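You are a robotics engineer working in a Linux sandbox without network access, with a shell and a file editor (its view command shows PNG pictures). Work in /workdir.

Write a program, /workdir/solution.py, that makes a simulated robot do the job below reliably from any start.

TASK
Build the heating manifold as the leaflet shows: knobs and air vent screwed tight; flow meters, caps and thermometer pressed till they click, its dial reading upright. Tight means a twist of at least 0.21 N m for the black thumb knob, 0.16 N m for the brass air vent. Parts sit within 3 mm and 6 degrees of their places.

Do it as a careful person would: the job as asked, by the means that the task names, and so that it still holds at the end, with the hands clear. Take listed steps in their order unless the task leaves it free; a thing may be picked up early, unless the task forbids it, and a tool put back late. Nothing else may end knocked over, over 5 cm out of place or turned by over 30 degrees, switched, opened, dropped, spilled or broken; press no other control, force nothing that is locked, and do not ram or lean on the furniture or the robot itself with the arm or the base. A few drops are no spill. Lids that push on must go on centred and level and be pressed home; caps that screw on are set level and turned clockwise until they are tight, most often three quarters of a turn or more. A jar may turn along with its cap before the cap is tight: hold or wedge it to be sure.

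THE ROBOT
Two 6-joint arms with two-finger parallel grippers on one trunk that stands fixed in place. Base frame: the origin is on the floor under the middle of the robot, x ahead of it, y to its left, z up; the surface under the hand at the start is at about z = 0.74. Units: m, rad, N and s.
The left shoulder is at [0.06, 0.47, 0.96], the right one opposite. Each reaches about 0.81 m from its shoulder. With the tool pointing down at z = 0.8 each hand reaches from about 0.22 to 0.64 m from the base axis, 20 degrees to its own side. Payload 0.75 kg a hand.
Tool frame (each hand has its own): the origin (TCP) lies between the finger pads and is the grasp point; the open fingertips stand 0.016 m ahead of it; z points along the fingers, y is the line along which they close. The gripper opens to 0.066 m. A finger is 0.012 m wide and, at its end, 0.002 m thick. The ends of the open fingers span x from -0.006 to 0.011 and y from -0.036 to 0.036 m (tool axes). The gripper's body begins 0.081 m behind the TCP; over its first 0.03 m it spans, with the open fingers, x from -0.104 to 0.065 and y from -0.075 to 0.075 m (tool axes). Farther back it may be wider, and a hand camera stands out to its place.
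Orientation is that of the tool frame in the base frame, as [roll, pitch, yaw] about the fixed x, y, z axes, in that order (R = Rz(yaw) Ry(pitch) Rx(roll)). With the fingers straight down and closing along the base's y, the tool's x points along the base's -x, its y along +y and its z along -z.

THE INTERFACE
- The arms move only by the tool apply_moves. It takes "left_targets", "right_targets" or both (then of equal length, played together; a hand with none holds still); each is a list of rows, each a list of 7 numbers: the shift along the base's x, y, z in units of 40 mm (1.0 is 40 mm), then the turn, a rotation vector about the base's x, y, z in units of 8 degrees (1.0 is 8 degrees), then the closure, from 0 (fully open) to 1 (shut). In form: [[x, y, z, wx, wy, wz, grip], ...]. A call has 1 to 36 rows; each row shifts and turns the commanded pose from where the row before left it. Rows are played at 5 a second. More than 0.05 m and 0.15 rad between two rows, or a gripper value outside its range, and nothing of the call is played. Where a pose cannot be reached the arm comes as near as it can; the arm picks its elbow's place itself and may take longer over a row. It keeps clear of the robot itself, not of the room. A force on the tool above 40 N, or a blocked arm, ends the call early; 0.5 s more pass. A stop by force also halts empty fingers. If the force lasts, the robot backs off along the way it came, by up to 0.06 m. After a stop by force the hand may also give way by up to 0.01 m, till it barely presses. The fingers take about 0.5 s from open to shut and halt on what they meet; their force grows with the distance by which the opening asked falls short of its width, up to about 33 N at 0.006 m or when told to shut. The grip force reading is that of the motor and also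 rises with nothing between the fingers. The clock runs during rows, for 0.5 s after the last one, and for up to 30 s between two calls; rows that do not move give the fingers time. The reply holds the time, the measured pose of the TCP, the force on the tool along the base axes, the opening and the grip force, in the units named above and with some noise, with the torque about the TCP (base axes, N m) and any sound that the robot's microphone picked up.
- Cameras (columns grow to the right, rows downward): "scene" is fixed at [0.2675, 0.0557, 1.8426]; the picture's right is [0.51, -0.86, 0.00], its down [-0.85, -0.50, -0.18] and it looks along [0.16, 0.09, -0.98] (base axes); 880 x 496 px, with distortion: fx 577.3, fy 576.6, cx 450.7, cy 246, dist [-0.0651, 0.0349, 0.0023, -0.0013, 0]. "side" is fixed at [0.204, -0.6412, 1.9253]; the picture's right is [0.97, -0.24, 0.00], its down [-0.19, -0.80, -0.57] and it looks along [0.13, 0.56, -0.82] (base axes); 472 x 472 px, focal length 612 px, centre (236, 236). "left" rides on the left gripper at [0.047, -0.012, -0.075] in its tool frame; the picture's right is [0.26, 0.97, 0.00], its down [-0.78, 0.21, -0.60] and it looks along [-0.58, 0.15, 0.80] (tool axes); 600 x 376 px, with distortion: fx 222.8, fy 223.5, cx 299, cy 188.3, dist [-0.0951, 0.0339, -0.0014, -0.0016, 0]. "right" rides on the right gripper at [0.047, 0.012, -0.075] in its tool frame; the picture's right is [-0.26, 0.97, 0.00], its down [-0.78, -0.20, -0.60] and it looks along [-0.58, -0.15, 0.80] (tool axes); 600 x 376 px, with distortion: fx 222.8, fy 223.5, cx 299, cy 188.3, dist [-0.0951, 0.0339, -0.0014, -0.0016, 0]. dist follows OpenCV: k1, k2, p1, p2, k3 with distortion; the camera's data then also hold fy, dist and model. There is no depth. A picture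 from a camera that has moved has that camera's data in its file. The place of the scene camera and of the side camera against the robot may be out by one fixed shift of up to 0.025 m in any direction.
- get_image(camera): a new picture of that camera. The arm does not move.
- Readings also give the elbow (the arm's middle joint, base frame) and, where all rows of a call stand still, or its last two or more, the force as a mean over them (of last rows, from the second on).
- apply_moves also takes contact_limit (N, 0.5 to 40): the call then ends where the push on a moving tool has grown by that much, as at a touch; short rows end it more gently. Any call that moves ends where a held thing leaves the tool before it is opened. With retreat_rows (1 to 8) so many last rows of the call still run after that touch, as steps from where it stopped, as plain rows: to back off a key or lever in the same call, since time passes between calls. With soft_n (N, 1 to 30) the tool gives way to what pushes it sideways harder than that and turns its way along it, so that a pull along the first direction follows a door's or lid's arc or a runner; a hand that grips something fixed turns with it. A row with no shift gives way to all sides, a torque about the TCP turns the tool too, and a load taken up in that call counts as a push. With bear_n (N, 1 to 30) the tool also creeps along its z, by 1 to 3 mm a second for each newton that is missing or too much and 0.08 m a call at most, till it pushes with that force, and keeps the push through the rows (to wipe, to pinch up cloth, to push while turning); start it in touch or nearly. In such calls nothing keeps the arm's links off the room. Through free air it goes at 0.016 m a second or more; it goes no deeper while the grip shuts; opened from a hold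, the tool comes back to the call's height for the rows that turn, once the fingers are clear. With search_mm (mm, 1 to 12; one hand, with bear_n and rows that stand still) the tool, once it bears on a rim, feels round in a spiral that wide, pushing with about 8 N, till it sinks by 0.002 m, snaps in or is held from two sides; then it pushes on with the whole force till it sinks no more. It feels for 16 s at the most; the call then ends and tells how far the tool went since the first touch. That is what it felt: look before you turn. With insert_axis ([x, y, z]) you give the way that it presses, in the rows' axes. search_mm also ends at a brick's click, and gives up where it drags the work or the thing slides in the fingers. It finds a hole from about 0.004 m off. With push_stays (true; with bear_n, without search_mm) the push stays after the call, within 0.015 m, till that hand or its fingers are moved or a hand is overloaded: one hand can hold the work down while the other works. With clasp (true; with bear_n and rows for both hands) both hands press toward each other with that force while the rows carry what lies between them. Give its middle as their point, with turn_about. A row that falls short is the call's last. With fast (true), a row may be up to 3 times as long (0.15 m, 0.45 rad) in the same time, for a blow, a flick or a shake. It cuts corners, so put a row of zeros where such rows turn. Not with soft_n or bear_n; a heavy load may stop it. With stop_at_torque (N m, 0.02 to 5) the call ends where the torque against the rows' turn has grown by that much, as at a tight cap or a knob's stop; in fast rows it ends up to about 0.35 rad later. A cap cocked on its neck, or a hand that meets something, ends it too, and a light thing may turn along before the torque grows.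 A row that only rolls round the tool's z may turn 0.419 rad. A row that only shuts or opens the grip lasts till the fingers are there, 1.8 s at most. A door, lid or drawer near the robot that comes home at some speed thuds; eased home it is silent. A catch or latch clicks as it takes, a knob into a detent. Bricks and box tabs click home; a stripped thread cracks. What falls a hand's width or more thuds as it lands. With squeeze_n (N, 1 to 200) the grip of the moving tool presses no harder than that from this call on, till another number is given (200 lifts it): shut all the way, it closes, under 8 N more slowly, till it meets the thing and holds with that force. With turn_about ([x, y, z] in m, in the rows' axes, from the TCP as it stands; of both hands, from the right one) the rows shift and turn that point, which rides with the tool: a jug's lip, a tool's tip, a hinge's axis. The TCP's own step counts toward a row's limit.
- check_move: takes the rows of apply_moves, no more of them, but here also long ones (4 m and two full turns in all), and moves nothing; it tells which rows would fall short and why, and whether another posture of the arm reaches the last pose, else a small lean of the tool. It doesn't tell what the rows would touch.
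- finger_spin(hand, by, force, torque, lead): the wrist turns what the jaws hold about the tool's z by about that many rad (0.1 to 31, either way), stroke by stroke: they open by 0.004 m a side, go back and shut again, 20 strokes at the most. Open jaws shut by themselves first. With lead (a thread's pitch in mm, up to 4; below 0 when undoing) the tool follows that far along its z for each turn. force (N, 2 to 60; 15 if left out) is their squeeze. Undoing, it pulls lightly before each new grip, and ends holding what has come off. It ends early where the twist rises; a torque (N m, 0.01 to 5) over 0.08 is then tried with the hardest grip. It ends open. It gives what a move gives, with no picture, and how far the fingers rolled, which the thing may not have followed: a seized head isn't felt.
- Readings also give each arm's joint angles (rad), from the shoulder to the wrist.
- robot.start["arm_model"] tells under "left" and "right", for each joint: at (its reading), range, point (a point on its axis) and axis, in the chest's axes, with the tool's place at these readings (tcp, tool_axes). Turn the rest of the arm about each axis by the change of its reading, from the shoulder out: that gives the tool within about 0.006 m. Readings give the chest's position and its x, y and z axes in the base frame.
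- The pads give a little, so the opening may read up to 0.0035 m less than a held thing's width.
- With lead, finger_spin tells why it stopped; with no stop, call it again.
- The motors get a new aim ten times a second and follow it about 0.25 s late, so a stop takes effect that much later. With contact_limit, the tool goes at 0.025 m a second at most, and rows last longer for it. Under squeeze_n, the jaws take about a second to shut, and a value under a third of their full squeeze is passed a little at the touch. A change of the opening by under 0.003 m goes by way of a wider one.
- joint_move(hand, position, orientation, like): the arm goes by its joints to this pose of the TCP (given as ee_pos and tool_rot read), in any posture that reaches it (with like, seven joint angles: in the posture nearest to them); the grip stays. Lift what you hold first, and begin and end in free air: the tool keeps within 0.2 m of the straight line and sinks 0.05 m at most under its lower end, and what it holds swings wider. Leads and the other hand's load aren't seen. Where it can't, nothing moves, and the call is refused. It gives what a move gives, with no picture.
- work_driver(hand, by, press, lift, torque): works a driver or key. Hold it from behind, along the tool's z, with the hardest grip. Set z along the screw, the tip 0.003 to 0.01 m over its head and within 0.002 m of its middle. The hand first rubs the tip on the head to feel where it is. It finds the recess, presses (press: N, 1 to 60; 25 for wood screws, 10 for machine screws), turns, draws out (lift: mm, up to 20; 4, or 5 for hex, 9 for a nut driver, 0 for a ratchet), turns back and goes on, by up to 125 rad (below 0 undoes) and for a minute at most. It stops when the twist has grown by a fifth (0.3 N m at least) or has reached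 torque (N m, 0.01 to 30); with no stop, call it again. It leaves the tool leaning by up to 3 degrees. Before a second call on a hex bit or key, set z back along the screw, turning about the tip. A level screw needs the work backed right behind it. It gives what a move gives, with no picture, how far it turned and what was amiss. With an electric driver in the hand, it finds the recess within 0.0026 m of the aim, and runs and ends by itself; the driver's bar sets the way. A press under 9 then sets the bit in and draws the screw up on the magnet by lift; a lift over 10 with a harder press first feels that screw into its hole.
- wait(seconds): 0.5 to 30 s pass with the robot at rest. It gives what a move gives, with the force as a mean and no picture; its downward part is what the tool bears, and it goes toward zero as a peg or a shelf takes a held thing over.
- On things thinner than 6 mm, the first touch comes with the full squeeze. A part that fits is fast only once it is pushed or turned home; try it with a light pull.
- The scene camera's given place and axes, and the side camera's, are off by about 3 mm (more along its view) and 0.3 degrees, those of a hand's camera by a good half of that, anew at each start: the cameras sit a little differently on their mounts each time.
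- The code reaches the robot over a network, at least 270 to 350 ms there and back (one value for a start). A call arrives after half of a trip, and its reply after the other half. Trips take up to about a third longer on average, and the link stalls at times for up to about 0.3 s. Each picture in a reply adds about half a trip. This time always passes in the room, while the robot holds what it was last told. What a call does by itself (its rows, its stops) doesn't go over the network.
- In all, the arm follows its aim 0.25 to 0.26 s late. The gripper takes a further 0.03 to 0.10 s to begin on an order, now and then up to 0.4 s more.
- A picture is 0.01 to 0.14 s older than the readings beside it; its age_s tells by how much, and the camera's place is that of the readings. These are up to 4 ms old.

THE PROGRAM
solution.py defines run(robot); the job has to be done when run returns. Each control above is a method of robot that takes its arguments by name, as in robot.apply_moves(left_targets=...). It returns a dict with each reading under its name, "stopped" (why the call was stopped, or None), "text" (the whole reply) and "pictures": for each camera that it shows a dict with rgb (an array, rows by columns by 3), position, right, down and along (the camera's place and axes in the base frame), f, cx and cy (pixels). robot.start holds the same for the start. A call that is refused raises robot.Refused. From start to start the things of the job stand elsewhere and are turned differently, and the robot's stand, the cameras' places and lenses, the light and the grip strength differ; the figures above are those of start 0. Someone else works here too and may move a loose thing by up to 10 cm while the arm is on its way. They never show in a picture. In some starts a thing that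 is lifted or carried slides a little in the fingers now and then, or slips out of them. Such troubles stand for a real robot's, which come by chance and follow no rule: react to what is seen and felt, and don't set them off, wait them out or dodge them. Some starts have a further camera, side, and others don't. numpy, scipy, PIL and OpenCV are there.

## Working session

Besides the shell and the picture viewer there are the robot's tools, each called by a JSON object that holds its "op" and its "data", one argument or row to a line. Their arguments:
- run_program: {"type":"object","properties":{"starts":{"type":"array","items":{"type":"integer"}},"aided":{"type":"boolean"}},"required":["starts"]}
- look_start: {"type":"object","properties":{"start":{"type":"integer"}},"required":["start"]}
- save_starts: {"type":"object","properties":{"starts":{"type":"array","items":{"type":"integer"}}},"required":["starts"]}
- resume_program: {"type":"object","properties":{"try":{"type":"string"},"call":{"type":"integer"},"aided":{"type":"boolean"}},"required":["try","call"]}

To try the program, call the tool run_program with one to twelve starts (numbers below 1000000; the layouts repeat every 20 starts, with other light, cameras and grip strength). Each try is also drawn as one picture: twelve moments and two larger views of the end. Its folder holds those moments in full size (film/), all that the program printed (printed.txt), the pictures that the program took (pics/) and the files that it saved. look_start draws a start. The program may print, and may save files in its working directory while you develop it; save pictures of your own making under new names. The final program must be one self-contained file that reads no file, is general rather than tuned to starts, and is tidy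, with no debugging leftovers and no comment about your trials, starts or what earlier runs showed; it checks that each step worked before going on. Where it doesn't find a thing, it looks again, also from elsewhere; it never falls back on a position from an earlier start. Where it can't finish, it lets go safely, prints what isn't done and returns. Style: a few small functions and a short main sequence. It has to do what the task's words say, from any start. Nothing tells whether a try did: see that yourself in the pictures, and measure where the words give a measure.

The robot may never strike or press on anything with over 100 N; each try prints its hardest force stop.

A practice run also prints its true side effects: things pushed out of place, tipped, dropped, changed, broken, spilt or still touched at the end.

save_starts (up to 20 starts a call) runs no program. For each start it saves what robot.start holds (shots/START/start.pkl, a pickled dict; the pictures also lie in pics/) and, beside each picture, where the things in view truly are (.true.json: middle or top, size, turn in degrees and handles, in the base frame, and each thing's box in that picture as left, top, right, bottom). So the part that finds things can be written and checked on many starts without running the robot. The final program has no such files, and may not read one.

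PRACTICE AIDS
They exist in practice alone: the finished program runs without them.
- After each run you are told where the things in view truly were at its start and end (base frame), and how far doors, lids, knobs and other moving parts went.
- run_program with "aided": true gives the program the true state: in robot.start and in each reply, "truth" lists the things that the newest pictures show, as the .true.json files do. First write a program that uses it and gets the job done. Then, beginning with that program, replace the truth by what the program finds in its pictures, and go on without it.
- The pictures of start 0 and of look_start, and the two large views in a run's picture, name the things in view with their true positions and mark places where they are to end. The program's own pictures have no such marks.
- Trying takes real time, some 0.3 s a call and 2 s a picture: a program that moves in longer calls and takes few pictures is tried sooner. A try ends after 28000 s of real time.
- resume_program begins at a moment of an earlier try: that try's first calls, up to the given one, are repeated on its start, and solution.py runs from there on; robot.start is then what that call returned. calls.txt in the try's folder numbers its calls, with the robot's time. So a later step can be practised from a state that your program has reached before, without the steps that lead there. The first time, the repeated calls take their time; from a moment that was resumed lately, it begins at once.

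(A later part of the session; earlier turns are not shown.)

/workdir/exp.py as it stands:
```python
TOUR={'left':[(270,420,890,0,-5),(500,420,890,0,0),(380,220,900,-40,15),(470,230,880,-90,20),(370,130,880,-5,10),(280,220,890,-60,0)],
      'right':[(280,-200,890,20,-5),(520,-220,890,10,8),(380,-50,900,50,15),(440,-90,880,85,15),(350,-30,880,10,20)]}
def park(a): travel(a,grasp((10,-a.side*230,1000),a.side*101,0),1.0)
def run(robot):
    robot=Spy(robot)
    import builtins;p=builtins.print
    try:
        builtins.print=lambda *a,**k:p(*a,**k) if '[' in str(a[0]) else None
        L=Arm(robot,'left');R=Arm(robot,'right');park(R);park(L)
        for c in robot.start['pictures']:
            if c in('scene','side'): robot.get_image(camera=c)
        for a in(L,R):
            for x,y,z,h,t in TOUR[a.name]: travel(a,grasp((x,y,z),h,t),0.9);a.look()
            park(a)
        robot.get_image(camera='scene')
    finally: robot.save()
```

```bash
cd /workdir && ls && wc -l src/*.py && cat mk.sh
```

```text
ba.py
core.py
dev.py
dev2.py
exp.py
exp_011.py
exp_012.py
exp_016.py
exp_018.py
exp_019.py
exp_020.py
explib.py
explib2.py
fiterr.py
gauge.py
jl.py
kin.py
mk.sh
mont.py
pics
plot.py
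pm.py
runs
shots
solution.py
spy.py
src
start0
sv.py
t_find.py
t_show.py
v
  193 src/a_geometry.py
   79 src/b_models.py
  197 src/c_vision.py
  230 src/d_arm.py
  190 src/e_world.py
  223 src/f_plan.py
  319 src/g_skills.py
   30 src/h_main.py
 1461 total
#!/bin/sh
cd /workdir; cat src/[a-g]_*.py spy.py explib2.py exp.py > solution.py
```

```bash
cd /workdir && cat src/a_geometry.py src/b_models.py
```

```text
"""Builds the heating manifold: bars, bridges, knobs, vent, flow meters, inserts, caps, thermometer.

Every part has a small solid model. The scene camera finds the parts roughly; the hand cameras
fit the models' edges to place them exactly, and calibrate the arms against the base plate.
Poses are 4 x 4 matrices in metres; the models' measures are in millimetres.
"""
import collections
import functools
import itertools

import cv2
import numpy as np
from scipy.spatial.transform import Rotation

MM = 0.001
DEG = np.pi / 180
BENCH = 0.74
HANDS = ("left", "right")


class Trouble(Exception):
    """A step did not work out."""


# ---------------------------------------------------------------- poses

def pose(position=(0, 0, 0), turn=(0, 0, 0)):
    """Pose from a position and a rotation vector."""
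    matrix = np.eye(4)
    matrix[:3, :3] = cv2.Rodrigues(np.array(turn, float))[0]
    matrix[:3, 3] = position
    return matrix


def inverse(matrix):
    result = np.eye(4)
    result[:3, :3] = matrix[:3, :3].T
    result[:3, 3] = -matrix[:3, 3] @ matrix[:3, :3]
    return result


def apply(matrix, points):
    return np.asarray(points) @ matrix[:3, :3].T + matrix[:3, 3]


def apply_each(matrices, points):
    return points @ matrices[:, :3, :3].transpose(0, 2, 1) + matrices[:, None, :3, 3]


def nudged(matrix, step):
    """The pose shifted by step[:3] and turned about its own origin by step[3:], in the outer axes."""
    result = pose(matrix[:3, 3] + step[:3], step[3:])
    result[:3, :3] = result[:3, :3] @ matrix[:3, :3]
    return result


def raised(matrix, height):
    return nudged(matrix, (0, 0, height, 0, 0, 0))


def difference(goal, start):
    """The step that nudges start into goal."""
    turn = Rotation.from_matrix(goal[:3, :3] @ start[:3, :3].T).as_rotvec()
    return np.r_[goal[:3, 3] - start[:3, 3], turn]


def lever(offset):
    """Maps a step of a pose to the step of a pose that rides with it at this offset."""
    result = np.eye(6)
    result[:3, 3:] = np.cross(np.eye(3), offset).T
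    return result


def unit(vectors):
    return vectors / (np.linalg.norm(vectors, axis=-1, keepdims=True) + 1e-12)


def yaw_of(matrix):
    return np.arctan2(matrix[1, 0], matrix[0, 0])


def spread(xy, z, lean, yaw):
    """Covariance of a step, from standard deviations in millimetres and degrees."""
    return np.diag(np.square([xy * MM, xy * MM, z * MM, lean * DEG, lean * DEG, yaw * DEG]))


def wobble(place, pivot, xy, z, lean, spin):
    """Like spread, but the turns are about the pose's own axes, through a pivot given in its frame."""
    carry = np.eye(6)
    carry[3:, 3:] = place[:3, :3]
    carry = lever(-place[:3, :3] @ pivot) @ carry
    return carry @ spread(xy, z, lean, spin) @ carry.T


def ramp(values, low, high):
    return np.clip((values - low) / (high - low), 0, 1)


# ---------------------------------------------------------------- solid models

BLUE, RED, BRASS, GREY, WHITE, DARK, WOOD, NOTHING = range(8)


def block(colour, x, y, z):
    (x0, x1), (y0, y1), (z0, z1) = sorted(x), sorted(y), sorted(z)
    ring = [(x0, y0), (x1, y0), (x1, y1), (x0, y1)]
    return colour, np.c_[ring, [z0] * 4], np.c_[ring, [z1] * 4]


def wedge(colour, lower, upper):
    """A solid between two level rectangles, each (x range, y range, z)."""
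    return (colour, *(block(colour, x, y, (z, z))[1] for x, y, z in (lower, upper)))


def drum(colour, radius, z, at=(0, 0), sides=20, top_radius=None):
    angles = np.arange(sides) * 2 * np.pi / sides
    ring = np.c_[np.cos(angles), np.sin(angles)]
    return (colour, np.c_[at + ring * radius, [z[0]] * sides],
            np.c_[at + ring * (top_radius or radius), [z[1]] * sides])


def bore(radius, z, at=(0, 0)):
    """The dark mouth of a hole."""
    return drum(DARK, radius, (z, z + 0.1), at, 20 if radius > 4 else 12)


def moved(solid, position=(0, 0, 0), turn=(0, 0, 0)):
    colour, lower, upper = solid
    return colour, apply(pose(position, turn), lower), apply(pose(position, turn), upper)


def fill(canvas, pixels, value):
    cv2.fillConvexPoly(canvas, cv2.convexHull((pixels * 16).astype(np.int32)), value, shift=4)


class Model:
    """Convex prisms, each (colour, lower ring, upper ring), with points sampled along their edges."""

    def __init__(self, solids, spacing=2.0):
        self.solids = solids
        planes, samples, self.first_plane = [], [], []
        for index, (colour, lower, upper) in enumerate(solids):
            sides = unit(np.cross(np.roll(lower, -1, 0) - lower, upper - lower))
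            bottom = -unit(np.cross(lower, np.roll(lower, -1, 0)).sum(0))
            top = unit(np.cross(upper, np.roll(upper, -1, 0)).sum(0))
            self.first_plane.append(len(planes))
            planes += [np.r_[n, -n @ p * MM] for n, p in zip([*sides, bottom, top], [*lower, lower[0], upper[0]])]
            for i in range(len(lower)):
                for a, b, faces, sharp in ((lower[i - 1], lower[i], (bottom, sides[i - 1]), True),
                                           (upper[i - 1], upper[i], (top, sides[i - 1]), True),
                                           (lower[i], upper[i], (sides[i - 1], sides[i]), len(lower) < 8)):
                    count = int(np.linalg.norm(b - a) / spacing + 0.877) or 1
                    samples += [np.r_[(a + (b - a) * (k + 0.5) / count) * MM, (b - a) / count * MM, *faces,
                                      sharp, colour, index] for k in range(count)]
        self.planes = np.array(planes, np.float32)
        samples = np.array(samples)
        colours = np.array([solid[0] for solid in solids])
        touching = (self.depths(samples[:, :3]) < 0.05 * MM) & (samples[:, 14:] != np.arange(len(solids)))
        samples = samples[~(touching & (samples[:, 13:14] == colours)).any(1)]
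        self.points, self.spans, self.face_a, self.face_b = (samples[:, i:i + 3] for i in (0, 3, 6, 9))
        self.sharp, self.colour = samples[:, 12] > 0, samples[:, 13].astype(int)
        self.corners = np.vstack([ring for solid in solids for ring in solid[1:]]) * MM
        self.middle = (self.corners.min(0) + self.corners.max(0)) / 2
        self.core = np.vstack([0.6 * ring + 0.2 * (solid[1] + solid[2]).mean(0) for solid in solids for ring in solid[1:]]) * MM

    def posed(self, place):
        """Each solid's colour and corners at this pose, the highest last."""
        solids = [(colour, apply(place, np.vstack(rings) * MM)) for colour, *rings in self.solids]
        return sorted(solids, key=lambda solid: solid[1][:, 2].max())

    def paint(self, shape, project, place, below=np.inf):
        """A picture of the colours of the solids that begin below this height."""
        canvas = np.full(shape, NOTHING, np.uint8)
        for colour, corners in self.posed(place):
            if corners[:, 2].min() < below:
                fill(canvas, project(corners), colour)
        return canvas

    def heights(self, points):
        return np.asarray(points, np.float32) @ self.planes[:, :3].T + self.planes[:, 3]

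    def depths(self, points):
        """About how far each point lies outside each solid."""
        return np.maximum.reduceat(self.heights(points), self.first_plane, axis=1)

    def hides(self, points, eye, margin=-0.3 * MM):
        """Which points cannot be seen from the eye."""
        start, end = self.heights(points) - margin, self.heights(eye) - margin
        with np.errstate(divide="ignore", invalid="ignore"):
            crossing = start / (start - end)
        enter = np.maximum.reduceat(np.where(start > 0, np.where(end > 0, 2, crossing), 0), self.first_plane, axis=1)
        leave = np.minimum.reduceat(np.where((start <= 0) & (end > 0), crossing, 1), self.first_plane, axis=1)
        return (enter < leave).any(1)


# ---------------------------------------------------------------- the things on the bench

PORTS = (84, 42, 0, -42, -84)
SLOT, SADDLE = 37, 122
PLATE_TOP, SADDLE_TOP, STUD_TOP, BAR_HEIGHT, PORT_TOP = 12, 24, 76, 30, 44
RACK_TOP = 18
RACK_HOLES = list(itertools.product((99, 35.5, -19, -71.8, -124.5), (-29.8, 29.8)))


def plate_model():
    solids = [block(DARK, (-78, 78), (-156, 156), (0, PLATE_TOP))]
    for end in (1, -1):
        y = (end * (SADDLE - 10), end * (SADDLE + 10))
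        solids += [block(GREY, (-60, 60), y, (PLATE_TOP, SADDLE_TOP)), block(GREY, (-21.4, 21.4), y, (SADDLE_TOP, 33)),
                   wedge(GREY, ((-21.4, 21.4), y, 33), ((-19, 19), y, 36)), drum(GREY, 3, (36, STUD_TOP), (0, end * SADDLE), 12)]
        for row, colour in ((1, RED), (-1, BLUE)):
            solids += [drum(GREY, 4.4, (PLATE_TOP, 16), (row * 69, end * 146), 12),
                       block(colour, (row * 25, row * 49), (end * 141, end * 148), (PLATE_TOP, 36)),
                       block(GREY, (row * 52.6, row * 60), y, (SADDLE_TOP, 33)),
                       wedge(GREY, ((row * 52.6, row * 60), y, 33), ((row * 55, row * 60), y, 36))]
    return Model(solids)


def bar_model(band):
    def beam(colour, y, half):
        ring = np.array([(2.5 - half, -half), (half - 2.5, -half), (half, 2.5 - half), (half, half - 2.5)])
        x, z = np.vstack([ring, -ring]).T
        return (colour, *(np.c_[x, [end] * 8, z + BAR_HEIGHT / 2] for end in sorted(y, reverse=True)))

    solids = [beam(GREY, (-139, 139), 15), beam(band, (102.5, 105.5), 15.15), beam(band, (-102.5, -105.5), 15.15)]
    for y in PORTS:
        solids += [drum(BRASS, 10.7, (BAR_HEIGHT, PORT_TOP), (0, y)), bore(6, PORT_TOP, (0, y))]
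    for y, (radius, span) in itertools.product(PORTS[:4], ((10.5, (15, 21)), (8, (21, 30)))):
        solids.append(moved(drum(BRASS, radius, span, sides=12), (0, y, 15), (0, -np.pi / 2, 0)))
    return Model(solids)


def turned(*steps, more=()):
    """A turned part from its steps: colour, radius, lower and upper height, and the upper radius of a cone."""
    return Model([drum(colour, radius, (low, high), top_radius=max(cone, default=None))
                  for colour, radius, low, high, *cone in steps] + list(more), 1.5)


@functools.lru_cache(None)
def finger_model(opening, solid=False):
    """Both fingers in the tool's frame: their open frames, or their bulk, which hides things."""
    solids = []
    for side in (1, -1):
        def cut(x, z):
            return x, (side * (opening / 2 + 0.102 * (16 - z)), side * (opening / 2 + 2.5 + 0.29 * (16 - z))), z
        solids += [wedge(DARK, cut((-6.8, 12.9), -1.2), cut((-0.7, 8.9), 16)),
                   wedge(DARK, cut((-25.9, -16.5), -55.4), cut((-6.8, 3), -1.2)),
                   wedge(DARK, cut((11.2, 22.6), -42.8), cut((3, 12.9), -1.2)),
                   wedge(DARK, cut((22.9, 27.3), -55.4), cut((11.2, 25.2), -42.8)),
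                   wedge(DARK, cut((-25, 26), -66), cut((-25.9, 27.3), -55.4))]
        if solid:
            solids += [wedge(DARK, cut((-22, 14), -46), cut((-6, 6), -1.2)),
                       block(DARK, (-27, 30.5), (side * (opening / 2 + 6), side * (opening / 2 + 33)), (-81, -46))]
    return Model(solids, 50 if solid else 2)


PLATE = plate_model()
MODELS = {
    "plate": PLATE,
    "rack": Model([block(WOOD, (-148, 148), (-52.5, 52.5), (0, RACK_TOP))] + [bore(6, RACK_TOP, at) for at in RACK_HOLES]),
    "supply bar": bar_model(RED),
    "return bar": bar_model(BLUE),
    "bridge": Model([block(GREY, (-58, 58), (-10, 10), (7, 15)), block(GREY, (53, 58), (-10, 10), (0, 7)),
                     block(GREY, (-58, -53), (-10, 10), (0, 7)), bore(3.6, 15)]),
    "knob": turned((DARK, 8.5, 0, 5), (DARK, 14.4, 5, 18.5), more=[bore(3, 18.5)]),
    "vent": turned((BRASS, 5.2, 0, 12), (BRASS, 9.6, 12, 18.5), (BRASS, 14.2, 18.5, 56), (DARK, 3.6, 56, 64.5)),
    "flow meter": turned((BRASS, 5.6, 0, 11), (BRASS, 10.5, 11, 18), (RED, 9.6, 18, 28.5), (WHITE, 7.7, 28.5, 55.5),
                         (WHITE, 7.7, 55.5, 58, 6)),
    "insert": turned((BRASS, 5.6, 0, 10.5), (BRASS, 9.1, 10.5, 24.5), (GREY, 1.7, 24.5, 28.7)),
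    "cap": turned((BLUE, 14, 0, 32.5), (BLUE, 14, 32.5, 35, 12)),
    "thermometer": turned((BRASS, 5.6, 0, 21), (GREY, 17.5, 21, 33.5), (WHITE, 17, 33.5, 33.6)),
}
```

```bash
cd /workdir && cat src/c_vision.py src/d_arm.py
```

```text
# ---------------------------------------------------------------- pictures and edge fitting

# For each colour: how its outline shows in log red, green and blue (inside minus outside), and
# how much a mere step in brightness counts.
CONTRAST = np.array([(-0.7, 0, 0.7), (1.1, -1.1, 0), (0.3, 1.2, -1.5), (-1.3, 0, 1.3), (-0.6, 0.4, 1.0),
                     (-1.0, -0.4, 0.7), (0.8, 0.8, -0.6)])
SHADING = np.array([0.15, 0.15, 0.25, 0.8, 0.3, 0.3, 0.3])

CELL = 2 * MM
GRID = np.stack(np.meshgrid(np.arange(0.12, 0.82, CELL), np.arange(-0.46, 0.70, CELL), indexing="ij"), -1)


def level(height):
    """The grid's points at so many millimetres above the bench."""
    return np.dstack([GRID, np.full(GRID.shape[:2], BENCH + height * MM)])


class View:
    """A picture with its lens and the believed pose of its camera."""

    def __init__(self, picture, camera, occluders=()):
        self.picture, self.camera, self.occluders = picture, camera, list(occluders)
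        self.focal = np.array([picture["f"], picture.get("fy", picture["f"])])
        self.centre = np.array([picture["cx"], picture["cy"]])
        self.distortion = np.array(picture.get("dist", np.zeros(5)), float)
        self.size = np.array(picture["rgb"].shape[1::-1])
        self.logs = np.log(picture["rgb"].astype(np.float32) + 14)
        self.slopes = {}

    def project(self, points):
        local = apply(inverse(self.camera), points)
        flat = np.clip(local[..., :2] / np.maximum(local[..., 2:], 1e-3), -3, 3)
        x, y = flat[..., 0], flat[..., 1]
        k1, k2, p1, p2, k3 = self.distortion
        r2 = x * x + y * y
        scale = 1 + r2 * (k1 + r2 * (k2 + r2 * k3))
        bent = np.stack([x * scale + 2 * p1 * x * y + p2 * (r2 + 2 * x * x),
                         y * scale + 2 * p2 * x * y + p1 * (r2 + 2 * y * y)], -1)
        return self.centre + self.focal * bent

    def sees(self, points):
        pixels = self.project(points)
        seen = ((pixels > 3) & (pixels < self.size - 4)).all(1)
        for model, place in self.occluders:
            back = inverse(place)
            seen[seen] = ~model.hides(apply(back, points[seen]), apply(back, self.camera[:3, 3]), 0.4 * MM)
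        return seen

    def sharpness(self, points):
        """How well a level patch at each point shows."""
        sight = self.camera[:3, 3] - points
        return self.sees(points) * (self.focal[0] * MM * sight[:, 2] / (sight * sight).sum(1)) ** 2

    def materials(self):
        """How much each pixel looks like each of the colours, judged against the bench's brown."""
        points = level(0)[::4, ::4].reshape(-1, 3)
        column, row = self.project(points[self.sees(points)]).astype(int).T
        samples = self.logs[row, column]
        warmth = samples[:, 0] - samples[:, 2]
        bench = np.median(samples[warmth >= np.median(warmth)], axis=0)
        red, green, blue = cv2.split(self.logs - bench)
        cold, light = blue - red, (red + green + blue) / 3
        is_blue = ramp(cold, 0.58, 0.82) * ramp(-red, -0.35, -0.15)
        pale, bright = ramp(cold, 0.12, 0.3) * (1 - is_blue), ramp(light, 0.05, 0.35)
        return np.dstack([is_blue, ramp(red - 1.3 * green + 0.3 * blue, 0.12, 0.28),
                          ramp(1.8 * green - 0.8 * red - blue, 0.1, 0.24), pale * (0.7 + 0.3 * bright),
                          pale * (0.3 + 0.7 * bright), pale * (1 - 0.6 * bright),
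                          ramp(light, 0.1, 0.3) * ramp(-cold, -0.1, 0.02)])

    def slope(self, blur):
        """Gradients of the colours' contrasts and of the brightness, scaled to the height of a step."""
        if blur not in self.slopes:
            smooth = cv2.GaussianBlur(self.logs, (0, 0), blur) * (2.5 * np.hypot(blur, 0.9))
            mixed = smooth @ np.vstack([CONTRAST, [1 / 3] * 3]).T.astype(np.float32)
            self.slopes[blur] = np.stack(np.gradient(mixed, axis=(1, 0)), -1)
        return self.slopes[blur]


class Outline:
    """The edge points of a posed model that a view can see, and how they move with the pose."""

    def __init__(self, view, model, place, most=500):
        eye = apply(inverse(place), view.camera[:3, 3])
        sight = eye - model.points
        front_a, front_b = (sight * model.face_a).sum(1) > 0, (sight * model.face_b).sum(1) > 0
        index = np.flatnonzero((front_a != front_b) | (front_a & model.sharp))
        points = apply(place, model.points[index])
        pixels = view.project(points)
        along = view.project(points + model.spans[index] @ place[:3, :3].T) - pixels
        framed = ((pixels > 3) & (pixels < view.size - 4)).all(1)
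        length = np.linalg.norm(along, axis=1) * framed
        self.stride = max(1.5, length.sum() / (2 * most))
        pick = np.flatnonzero(np.diff(np.floor(np.cumsum(length) / self.stride), prepend=0) > 0)
        pick = pick[~model.hides(model.points[index[pick]], eye)]
        seen = view.sees(points[pick])
        self.share = framed.mean() * seen.sum() / max(len(seen), 1)
        pick = pick[seen]
        self.index, points, along = index[pick], points[pick], unit(along[pick])
        self.pixels = view.project(points)
        shifts = np.stack([view.project(points + 1e-5 * axis) - self.pixels for axis in np.eye(3)], -1) / 1e-5
        self.motion = np.concatenate([shifts, np.cross((points - place[:3, 3])[:, None], shifts)], -1)
        outward = np.cross(model.spans[self.index], sight[self.index])
        outward *= np.sign((outward * (model.face_a + model.face_b)[self.index]).sum(1))[:, None]
        normals = along[:, ::-1] * (1, -1)
        self.normals = normals * np.sign(np.einsum("ni,nij,nj->n", normals, shifts, outward @ place[:3, :3].T))[:, None]
        self.colour = model.colour[self.index]
        self.rim = (front_a != front_b)[self.index]
        self.weight = np.where(self.rim, 1.0, 0.4)

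    def strength(self, view, pixels, blur):
        """How much the picture looks like each edge point's kind of edge at these pixels (..., n, 2)."""
        slope = view.slope(blur)
        column, row = np.moveaxis(np.clip(pixels + 0.5, 0, view.size - 1).astype(int), -1, 0)
        colour = -(slope[row, column, self.colour] * self.normals).sum(-1)
        shade = np.abs((slope[row, column, -1] * self.normals).sum(-1))
        return np.tanh(1.5 * np.where(self.rim, np.maximum(colour, 0) + SHADING[self.colour] * shade, shade))

    def profiles(self, view, offsets):
        """Edge strength, interpolated, at these distances along each point's normal."""
        grid = (self.pixels[:, None] + offsets[:, None] * self.normals[:, None]).astype(np.float32)
        rise = np.gradient(cv2.remap(view.logs, grid, None, cv2.INTER_CUBIC, borderMode=cv2.BORDER_REPLICATE), offsets, axis=1)
        rise = cv2.GaussianBlur(rise, (9, 1), 2)
        colour = np.maximum(-np.einsum("nsc,nc->ns", rise, CONTRAST[self.colour]), 0)
        shade = np.abs(rise.mean(2))
        return 3 * np.where(self.rim[:, None], colour + SHADING[self.colour, None] * shade, shade)

    def offsets(self, view, reach):
        """For each point, the distance to the likeliest edge near it and that edge's weight."""
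        steps = np.arange(-2 * reach - 1.5, 2 * reach + 1.6, 0.25)
        profile = self.profiles(view, steps)
        peaks = (profile >= np.roll(profile, 1, 1)) & (profile > np.roll(profile, -1, 1))
        peaks[:, [0, -1]] = False
        merit = peaks * np.tanh(1.5 * profile) * np.exp(-0.5 * (steps / reach) ** 2)
        best = np.clip(merit.argmax(1), 1, len(steps) - 2)
        before, at, after = (profile[np.arange(len(best)), best + k] for k in (-1, 0, 1))
        fine = np.clip(0.5 * (after - before) / np.maximum(2 * at - before - after, 1e-6), -0.5, 0.5)
        return steps[best] + 0.25 * fine, merit.max(1) * self.weight


class Fit:
    """A model's pose in a view: the score tells how well its edges show, the share how much of it is in sight."""

    def __init__(self, view, model, guess, prior):
        self.view, self.model, self.guess = view, model, guess
        self.place, self.prior = guess, prior + 1e-14 * np.eye(6)
        self.score, self.share, self.information = 0.0, 0.0, np.zeros((6, 6))
        if self.search():
            self.polish()

    def search(self, draws=1500):
        """Draws poses from the prior and narrows down on the best of them, from blurred edges to sharp ones."""
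        random = np.random.default_rng(0)
        root, stiffness = np.linalg.cholesky(self.prior), np.linalg.inv(self.prior)
        steps, centre = None, np.zeros(6)
        for _ in range(8):
            outline = Outline(self.view, self.model, nudged(self.guess, centre), 110)
            if len(outline.index) < 12:
                return False
            moves = outline.motion.reshape(-1, 6) / np.sqrt(len(outline.index))
            if steps is None:
                width = np.linalg.norm(moves @ root)
                blur = 4 if width > 14 else 2 if width > 5 else 1
                steps = 1.3 * random.standard_normal((draws * (4 if width > 14 else 1), 6)) @ root.T
                steps[0] = 0
            else:
                cloud = np.linalg.inv(stiffness + moves.T @ moves * 6 / blur ** 2)
                steps = np.vstack([steps, np.repeat(steps, 15, 0) + random.multivariate_normal(np.zeros(6), cloud, 15 * len(steps), method="cholesky")])
            pixels = outline.pixels + ((steps - centre) @ outline.motion.reshape(-1, 6).T).reshape(len(steps), -1, 2)
            merit = outline.strength(self.view, pixels, blur) @ outline.weight / outline.weight.sum()
            merit -= 0.002 * np.einsum("ni,ij,nj->n", steps, stiffness, steps)
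            steps = steps[np.argsort(-merit)[:30]]
            settled = np.linalg.norm(moves @ (steps[0] - centre)) < blur
            centre = steps[0]
            if settled and blur == 1:
                break
            blur = max(1, blur // 2) if settled else blur
        self.place = nudged(self.guess, centre)
        return True

    def polish(self):
        """Gauss-Newton steps on the distances to the nearest edges."""
        stiffness = np.linalg.inv(self.prior)
        for reach in (1.8, 1.3, 1.0, 0.8, 0.8):
            outline = Outline(self.view, self.model, self.place)
            if len(outline.index) < 12:
                return
            offsets, weights = outline.offsets(self.view, reach)
            slopes = np.einsum("ni,nij->nj", outline.normals, outline.motion)
            weighted = slopes.T * weights * min(1.0, outline.stride / 8) / 0.5 ** 2
            self.information = weighted @ slopes
            pull = weighted @ offsets - stiffness @ difference(self.place, self.guess)
            self.place = nudged(self.place, np.linalg.solve(self.information + stiffness, pull))
        self.score = weights.sum() / outline.weight.sum()
        self.share = outline.share


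# ---------------------------------------------------------------- arms

UPPER_ARM, FOREARM, WRIST_TO_TOOL, ELBOW_CRANK = 0.30586, 0.3, 0.19974, 0.196
FULL_OPENING = 66


def about(axis, angles):
    """Rotation matrices about the x (0), y (1) or z (2) axis."""
    matrix = np.zeros(np.shape(angles) + (3, 3))
    i, j = (axis + 1) % 3, (axis + 2) % 3
    matrix[..., axis, axis] = 1
    matrix[..., i, i] = matrix[..., j, j] = np.cos(angles)
    matrix[..., j, i], matrix[..., i, j] = np.sin(angles), -np.sin(angles)
    return matrix


def camera_of(picture):
    axes = np.column_stack([picture["right"], picture["down"], picture["along"]])
    return pose(picture["position"], Rotation.from_matrix(axes).as_rotvec())


class Linkage:
    """An arm's kinematics, with the errors of its joint readings as far as they have been learned."""

    def __init__(self, start, name):
        geometry = start["arm_model"][name]
        self.side = np.sign(geometry["axis"][0][2])
        self.shoulder = np.add(start["chest position"], geometry["point"][1])
        self.errors, self.payload = np.zeros(15), 0.0
        self.doubt = np.diag(np.square([1 * DEG] * 3 + [2 * DEG] * 3 + [0.25 * DEG] * 6 + [0.015, 0.015, 0.001]))

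    def chain(self, joints):
        """Tool poses, joint axes and points on these axes."""
        waist, shoulder, elbow, twist, pitch, roll = np.moveaxis(joints, -1, 0)
        base = about(2, self.side * waist)
        forearm = base @ about(1, shoulder + elbow)
        wrist = forearm @ about(2, self.side * twist)
        tool = np.zeros(waist.shape + (4, 4))
        tool[..., :3, :3] = wrist @ about(1, pitch) @ about(2, self.side * roll)
        middle = self.shoulder + UPPER_ARM * (base @ about(1, shoulder + ELBOW_CRANK))[..., 2]
        end = middle + FOREARM * forearm[..., 2]
        tool[..., :3, 3], tool[..., 3, 3] = end + WRIST_TO_TOOL * tool[..., :3, 2], 1
        axes = [self.side * base[..., 2], base[..., 1], base[..., 1], self.side * forearm[..., 2], wrist[..., 1],
                self.side * tool[..., :3, 2]]
        return tool, np.stack(axes, -2), np.stack(np.broadcast_arrays(self.shoulder, self.shoulder, middle, end, end, end), -2)

    def unchain(self, tools):
        """Joint angles for tool poses; the elbow is straight where the pose is too far."""
        x, y, z = np.moveaxis(tools[..., :3, 3] - WRIST_TO_TOOL * tools[..., :3, 2] - self.shoulder, -1, 0)
        cosine = (x * x + y * y + z * z - UPPER_ARM ** 2 - FOREARM ** 2) / (2 * UPPER_ARM * FOREARM)
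        heading, bend = np.arctan2(y, x), np.arccos(np.clip(cosine, -1, 1))
        upper = np.arctan2(np.hypot(x, y), z) - np.arctan2(FOREARM * np.sin(bend), UPPER_ARM + FOREARM * np.cos(bend))
        hand = about(1, -upper - bend) @ about(2, -heading) @ tools[..., :3, :3]
        return np.stack([self.side * heading, upper - ELBOW_CRANK, bend + ELBOW_CRANK,
                         self.side * np.arctan2(hand[..., 1, 2], hand[..., 0, 2]), np.arccos(np.clip(hand[..., 2, 2], -1, 1)),
                         self.side * np.arctan2(hand[..., 2, 1], -hand[..., 2, 0])], -1)

    def loads(self, joints):
        """Rough torques of the arm's own weight on its joints."""
        tool, axes, points = self.chain(joints)
        hand = (tool[..., :3, 3] - 0.11 * tool[..., :3, 2] - 0.012 * tool[..., :3, 0])[..., None, :]
        moment = 9 * (hand - points) + 8 * (points[..., 3:4, :] - points)
        moment += self.payload * (tool[..., None, :3, 3] - points)
        moment[..., :2, :] += 8 * (points[..., 2:3, :] - self.shoulder)
        return np.cross(axes, moment)[..., 2] * -1

    def influence(self, joints):
        """How the joints' true angles depend on the first twelve errors: offsets, sag and play."""
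        loads = self.loads(joints)[..., None, :]
        every = np.broadcast_to(np.eye(6), loads.shape[:-2] + (6, 6))
        return np.concatenate([every, (every * loads)[..., 1:5], (every * np.tanh(loads / 0.05))[..., 3:5]], -1)

    def tool_at(self, joints):
        tools = self.chain(joints + self.influence(joints) @ self.errors[:12])[0]
        tools[..., :3, 3] += self.errors[12:]
        return tools

    def joints_for(self, tools):
        tools = np.array(tools)
        tools[..., :3, 3] -= self.errors[12:]
        joints = self.unchain(tools)
        return joints - self.influence(joints - self.errors[:6]) @ self.errors[:12]

    def sensitivity(self, joints, point):
        """The step of a point that rides with the tool, per unit of each error."""
        _, axes, points = self.chain(joints)
        return np.c_[np.r_[np.cross(axes, point - self.errors[12:] - points).T, axes.T] @ self.influence(joints), np.eye(6, 3)]

    def play(self, joints, point):
        """Covariance of such a point's step from what no calibration removes."""
        slopes = self.sensitivity(joints, point)[:, :6] * [0.08, 0.1, 0.1, 0.15, 0.2, 0.15] * DEG
        return slopes @ slopes.T + spread(0.2, 0.2, 0.05, 0.05)

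    def vagueness(self, joints, point):
        """Covariance of the step by which a fixed thing at this point may seem to be off."""
        slopes = self.sensitivity(joints, point)
        return slopes @ self.doubt @ slopes.T + self.play(joints, point)

    def learn(self, joints, truth, fit):
        """Kalman update from a fit of something whose pose is known."""
        slopes = -self.sensitivity(joints, truth[:3, 3])
        weight = fit.information @ np.linalg.inv(np.eye(6) + self.play(joints, truth[:3, 3]) @ fit.information)
        self.doubt = np.linalg.inv(np.linalg.inv(self.doubt) + slopes.T @ weight @ slopes)
        self.errors = self.errors + self.doubt @ slopes.T @ weight @ difference(fit.place, truth)


def eased(count):
    """Shares of the way after each of so many rows, starting and ending gently."""
    share = np.arange(1, count + 1) / count
    return 0.35 * share + 0.65 * share * share * (3 - 2 * share)


def straight(start, goal, pace=0.025):
    """Tool poses, one a row, on the straight way to the goal."""
    step = difference(goal, start)
    count = int(max(np.linalg.norm(step[:3]) / pace, np.linalg.norm(step[3:]) / (3.5 * pace))) + 1
    return np.array([nudged(start, step * share) for share in eased(count)])


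def swing(start, goal):
    """Joint angles, one set a row, on the straight way through joint space."""
    count = int(np.max(np.abs(goal - start) / [0.055, 0.055, 0.07, 0.11, 0.11, 0.11])) + 1
    return start + np.outer(eased(count), goal - start)


class Arm(Linkage):
    """Moves one arm and looks through its camera."""

    def __init__(self, robot, name):
        super().__init__(robot.start, name)
        self.robot, self.name = robot, name
        self.slack, self.gap, self.heading, self.clicked = 0.0, FULL_OPENING, 0.0, False
        self.note(robot.start)
        picture = robot.start["pictures"][name]
        self.lens = self.mount = inverse(self.chain(self.joints)[0]) @ camera_of(picture)
        self.lens_doubt = spread(1.7, 1.7, 0.15, 0.15)
        self.find_fingers(picture)

    def note(self, reply):
        self.clicked |= "snap" in reply.get("text", "")
        turn = Rotation.from_euler("xyz", reply[self.name + "_tool_rot"]).as_rotvec()
        self.joints = self.unchain(pose(reply[self.name + "_ee_pos"], turn))
        self.opening = reply[self.name + "_gripper_width"] / MM
        return reply

    @property
    def tool(self):
        return self.tool_at(self.joints)

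    def find_fingers(self, picture):
        """Learns how the camera sits on the gripper from a picture of the open fingers."""
        fit = Fit(View(picture, self.lens), finger_model(FULL_OPENING), np.eye(4), self.lens_doubt)
        if fit.score > 0.25:
            self.lens = inverse(fit.place) @ self.lens
            self.lens_doubt = np.linalg.inv(np.linalg.inv(self.lens_doubt) + 0.1 * fit.information)

    def look(self):
        picture = self.robot.get_image(camera=self.name)["pictures"][self.name]
        self.joints = self.unchain(camera_of(picture) @ inverse(self.mount))
        return self.view(picture, self.joints)

    def view(self, picture, joints):
        """A picture, seen from where the camera is now believed to have been."""
        tool = self.tool_at(joints)
        return View(picture, tool @ self.lens, [(finger_model(round(self.opening), True), tool)])

    def play_rows(self, steps, **options):
        """Plays the steps; tells whether a limit on the torque ended them. Any other stop is trouble."""
        closure = float(np.clip(1 - self.gap / FULL_OPENING, 0, 1))
        rows = [[*map(float, step[:3] / 0.04), *map(float, step[3:] / (8 * DEG)), closure] for step in steps]
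        for first in range(0, len(rows), 36):
            stop = self.note(self.robot.apply_moves(**{self.name + "_targets": rows[first:first + 36]}, **options))["stopped"]
            if stop and "torque grew" not in stop:
                raise Trouble(stop)
            if stop:
                return True
        return False

    def follow(self, path, still=1, **options):
        """Runs through joint angles, one set a row, leading the shoulder by what its friction holds back."""
        aims = np.array([self.joints, *path])
        for aim, turn, load in zip(aims, np.diff(aims[:, 1], prepend=aims[0, 1]), np.abs(self.loads(aims)[:, 1])):
            band = 0.001 + 0.0015 * load
            self.slack = np.clip(self.slack + 3 * turn, -band, band)
            aim[1] += self.slack
        tools = self.chain(aims)[0]
        steps = []
        for start, end in zip(tools, tools[1:]):
            step = difference(end, start)
            count = int(max(np.linalg.norm(step[:3]) / 0.049, np.linalg.norm(step[3:]) / 0.148)) + 1
            steps += [step / count] * count
        return self.play_rows(steps + [np.zeros(6)] * still, **options)

    def slide(self, goal, pace=0.025, **options):
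        """Moves the tool straight to the goal."""
        return self.follow(self.joints_for(straight(self.tool, goal, pace)), **options)

    def miss(self, goal, point):
        """The step that a point, given in the tool's frame, still lacks."""
        return lever(goal[:3, :3] @ point) @ difference(goal, self.tool)

    def creep(self, goal, point, pace=0.01, **options):
        """Brings the point to its place, never upwards. The wrist, which has least friction, makes up small misses."""
        tool, miss = self.tool, self.miss(goal, point)
        reach = tool[:3, :3] @ (point + (0, 0, WRIST_TO_TOOL))
        sweep = lever(reach)[:3, 3:]
        turn = np.r_[np.linalg.solve(sweep[:2, :2], miss[:2] - sweep[:2, 2] * miss[5]), miss[5]]
        if np.linalg.norm(turn - miss[3:]) > 1.3 * DEG:
            return self.slide(raised(goal, -max(miss[2], 0)), pace, **options)
        step = lever(tool[:3, 2] * WRIST_TO_TOOL) @ np.r_[0, 0, min(miss[2] - sweep[2] @ turn, 0), turn]
        return self.slide(nudged(tool, step), pace, **options)

    def settle(self, goal, point, across=0.6, upward=2.5, tries=6):
        """Creeps to the goal until the point lies within so many millimetres of its place."""
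        for attempt in range(tries + 1):
            miss = self.miss(goal, point)
            if np.hypot(*miss[:2]) < across * MM and abs(miss[2]) < upward * MM and np.linalg.norm(miss[3:]) < 1.6 * DEG:
                return True
            if miss[2] > upward * MM and attempt < tries - 1:
                self.slide(raised(goal, 0.035), still=2)
                self.slide(raised(goal, 0.012), 0.015)
            if attempt < tries:
                self.creep(goal, point)
        return False

    def set_fingers(self, gap, **options):
        self.gap = gap
        self.play_rows([np.zeros(6)], **options)
```

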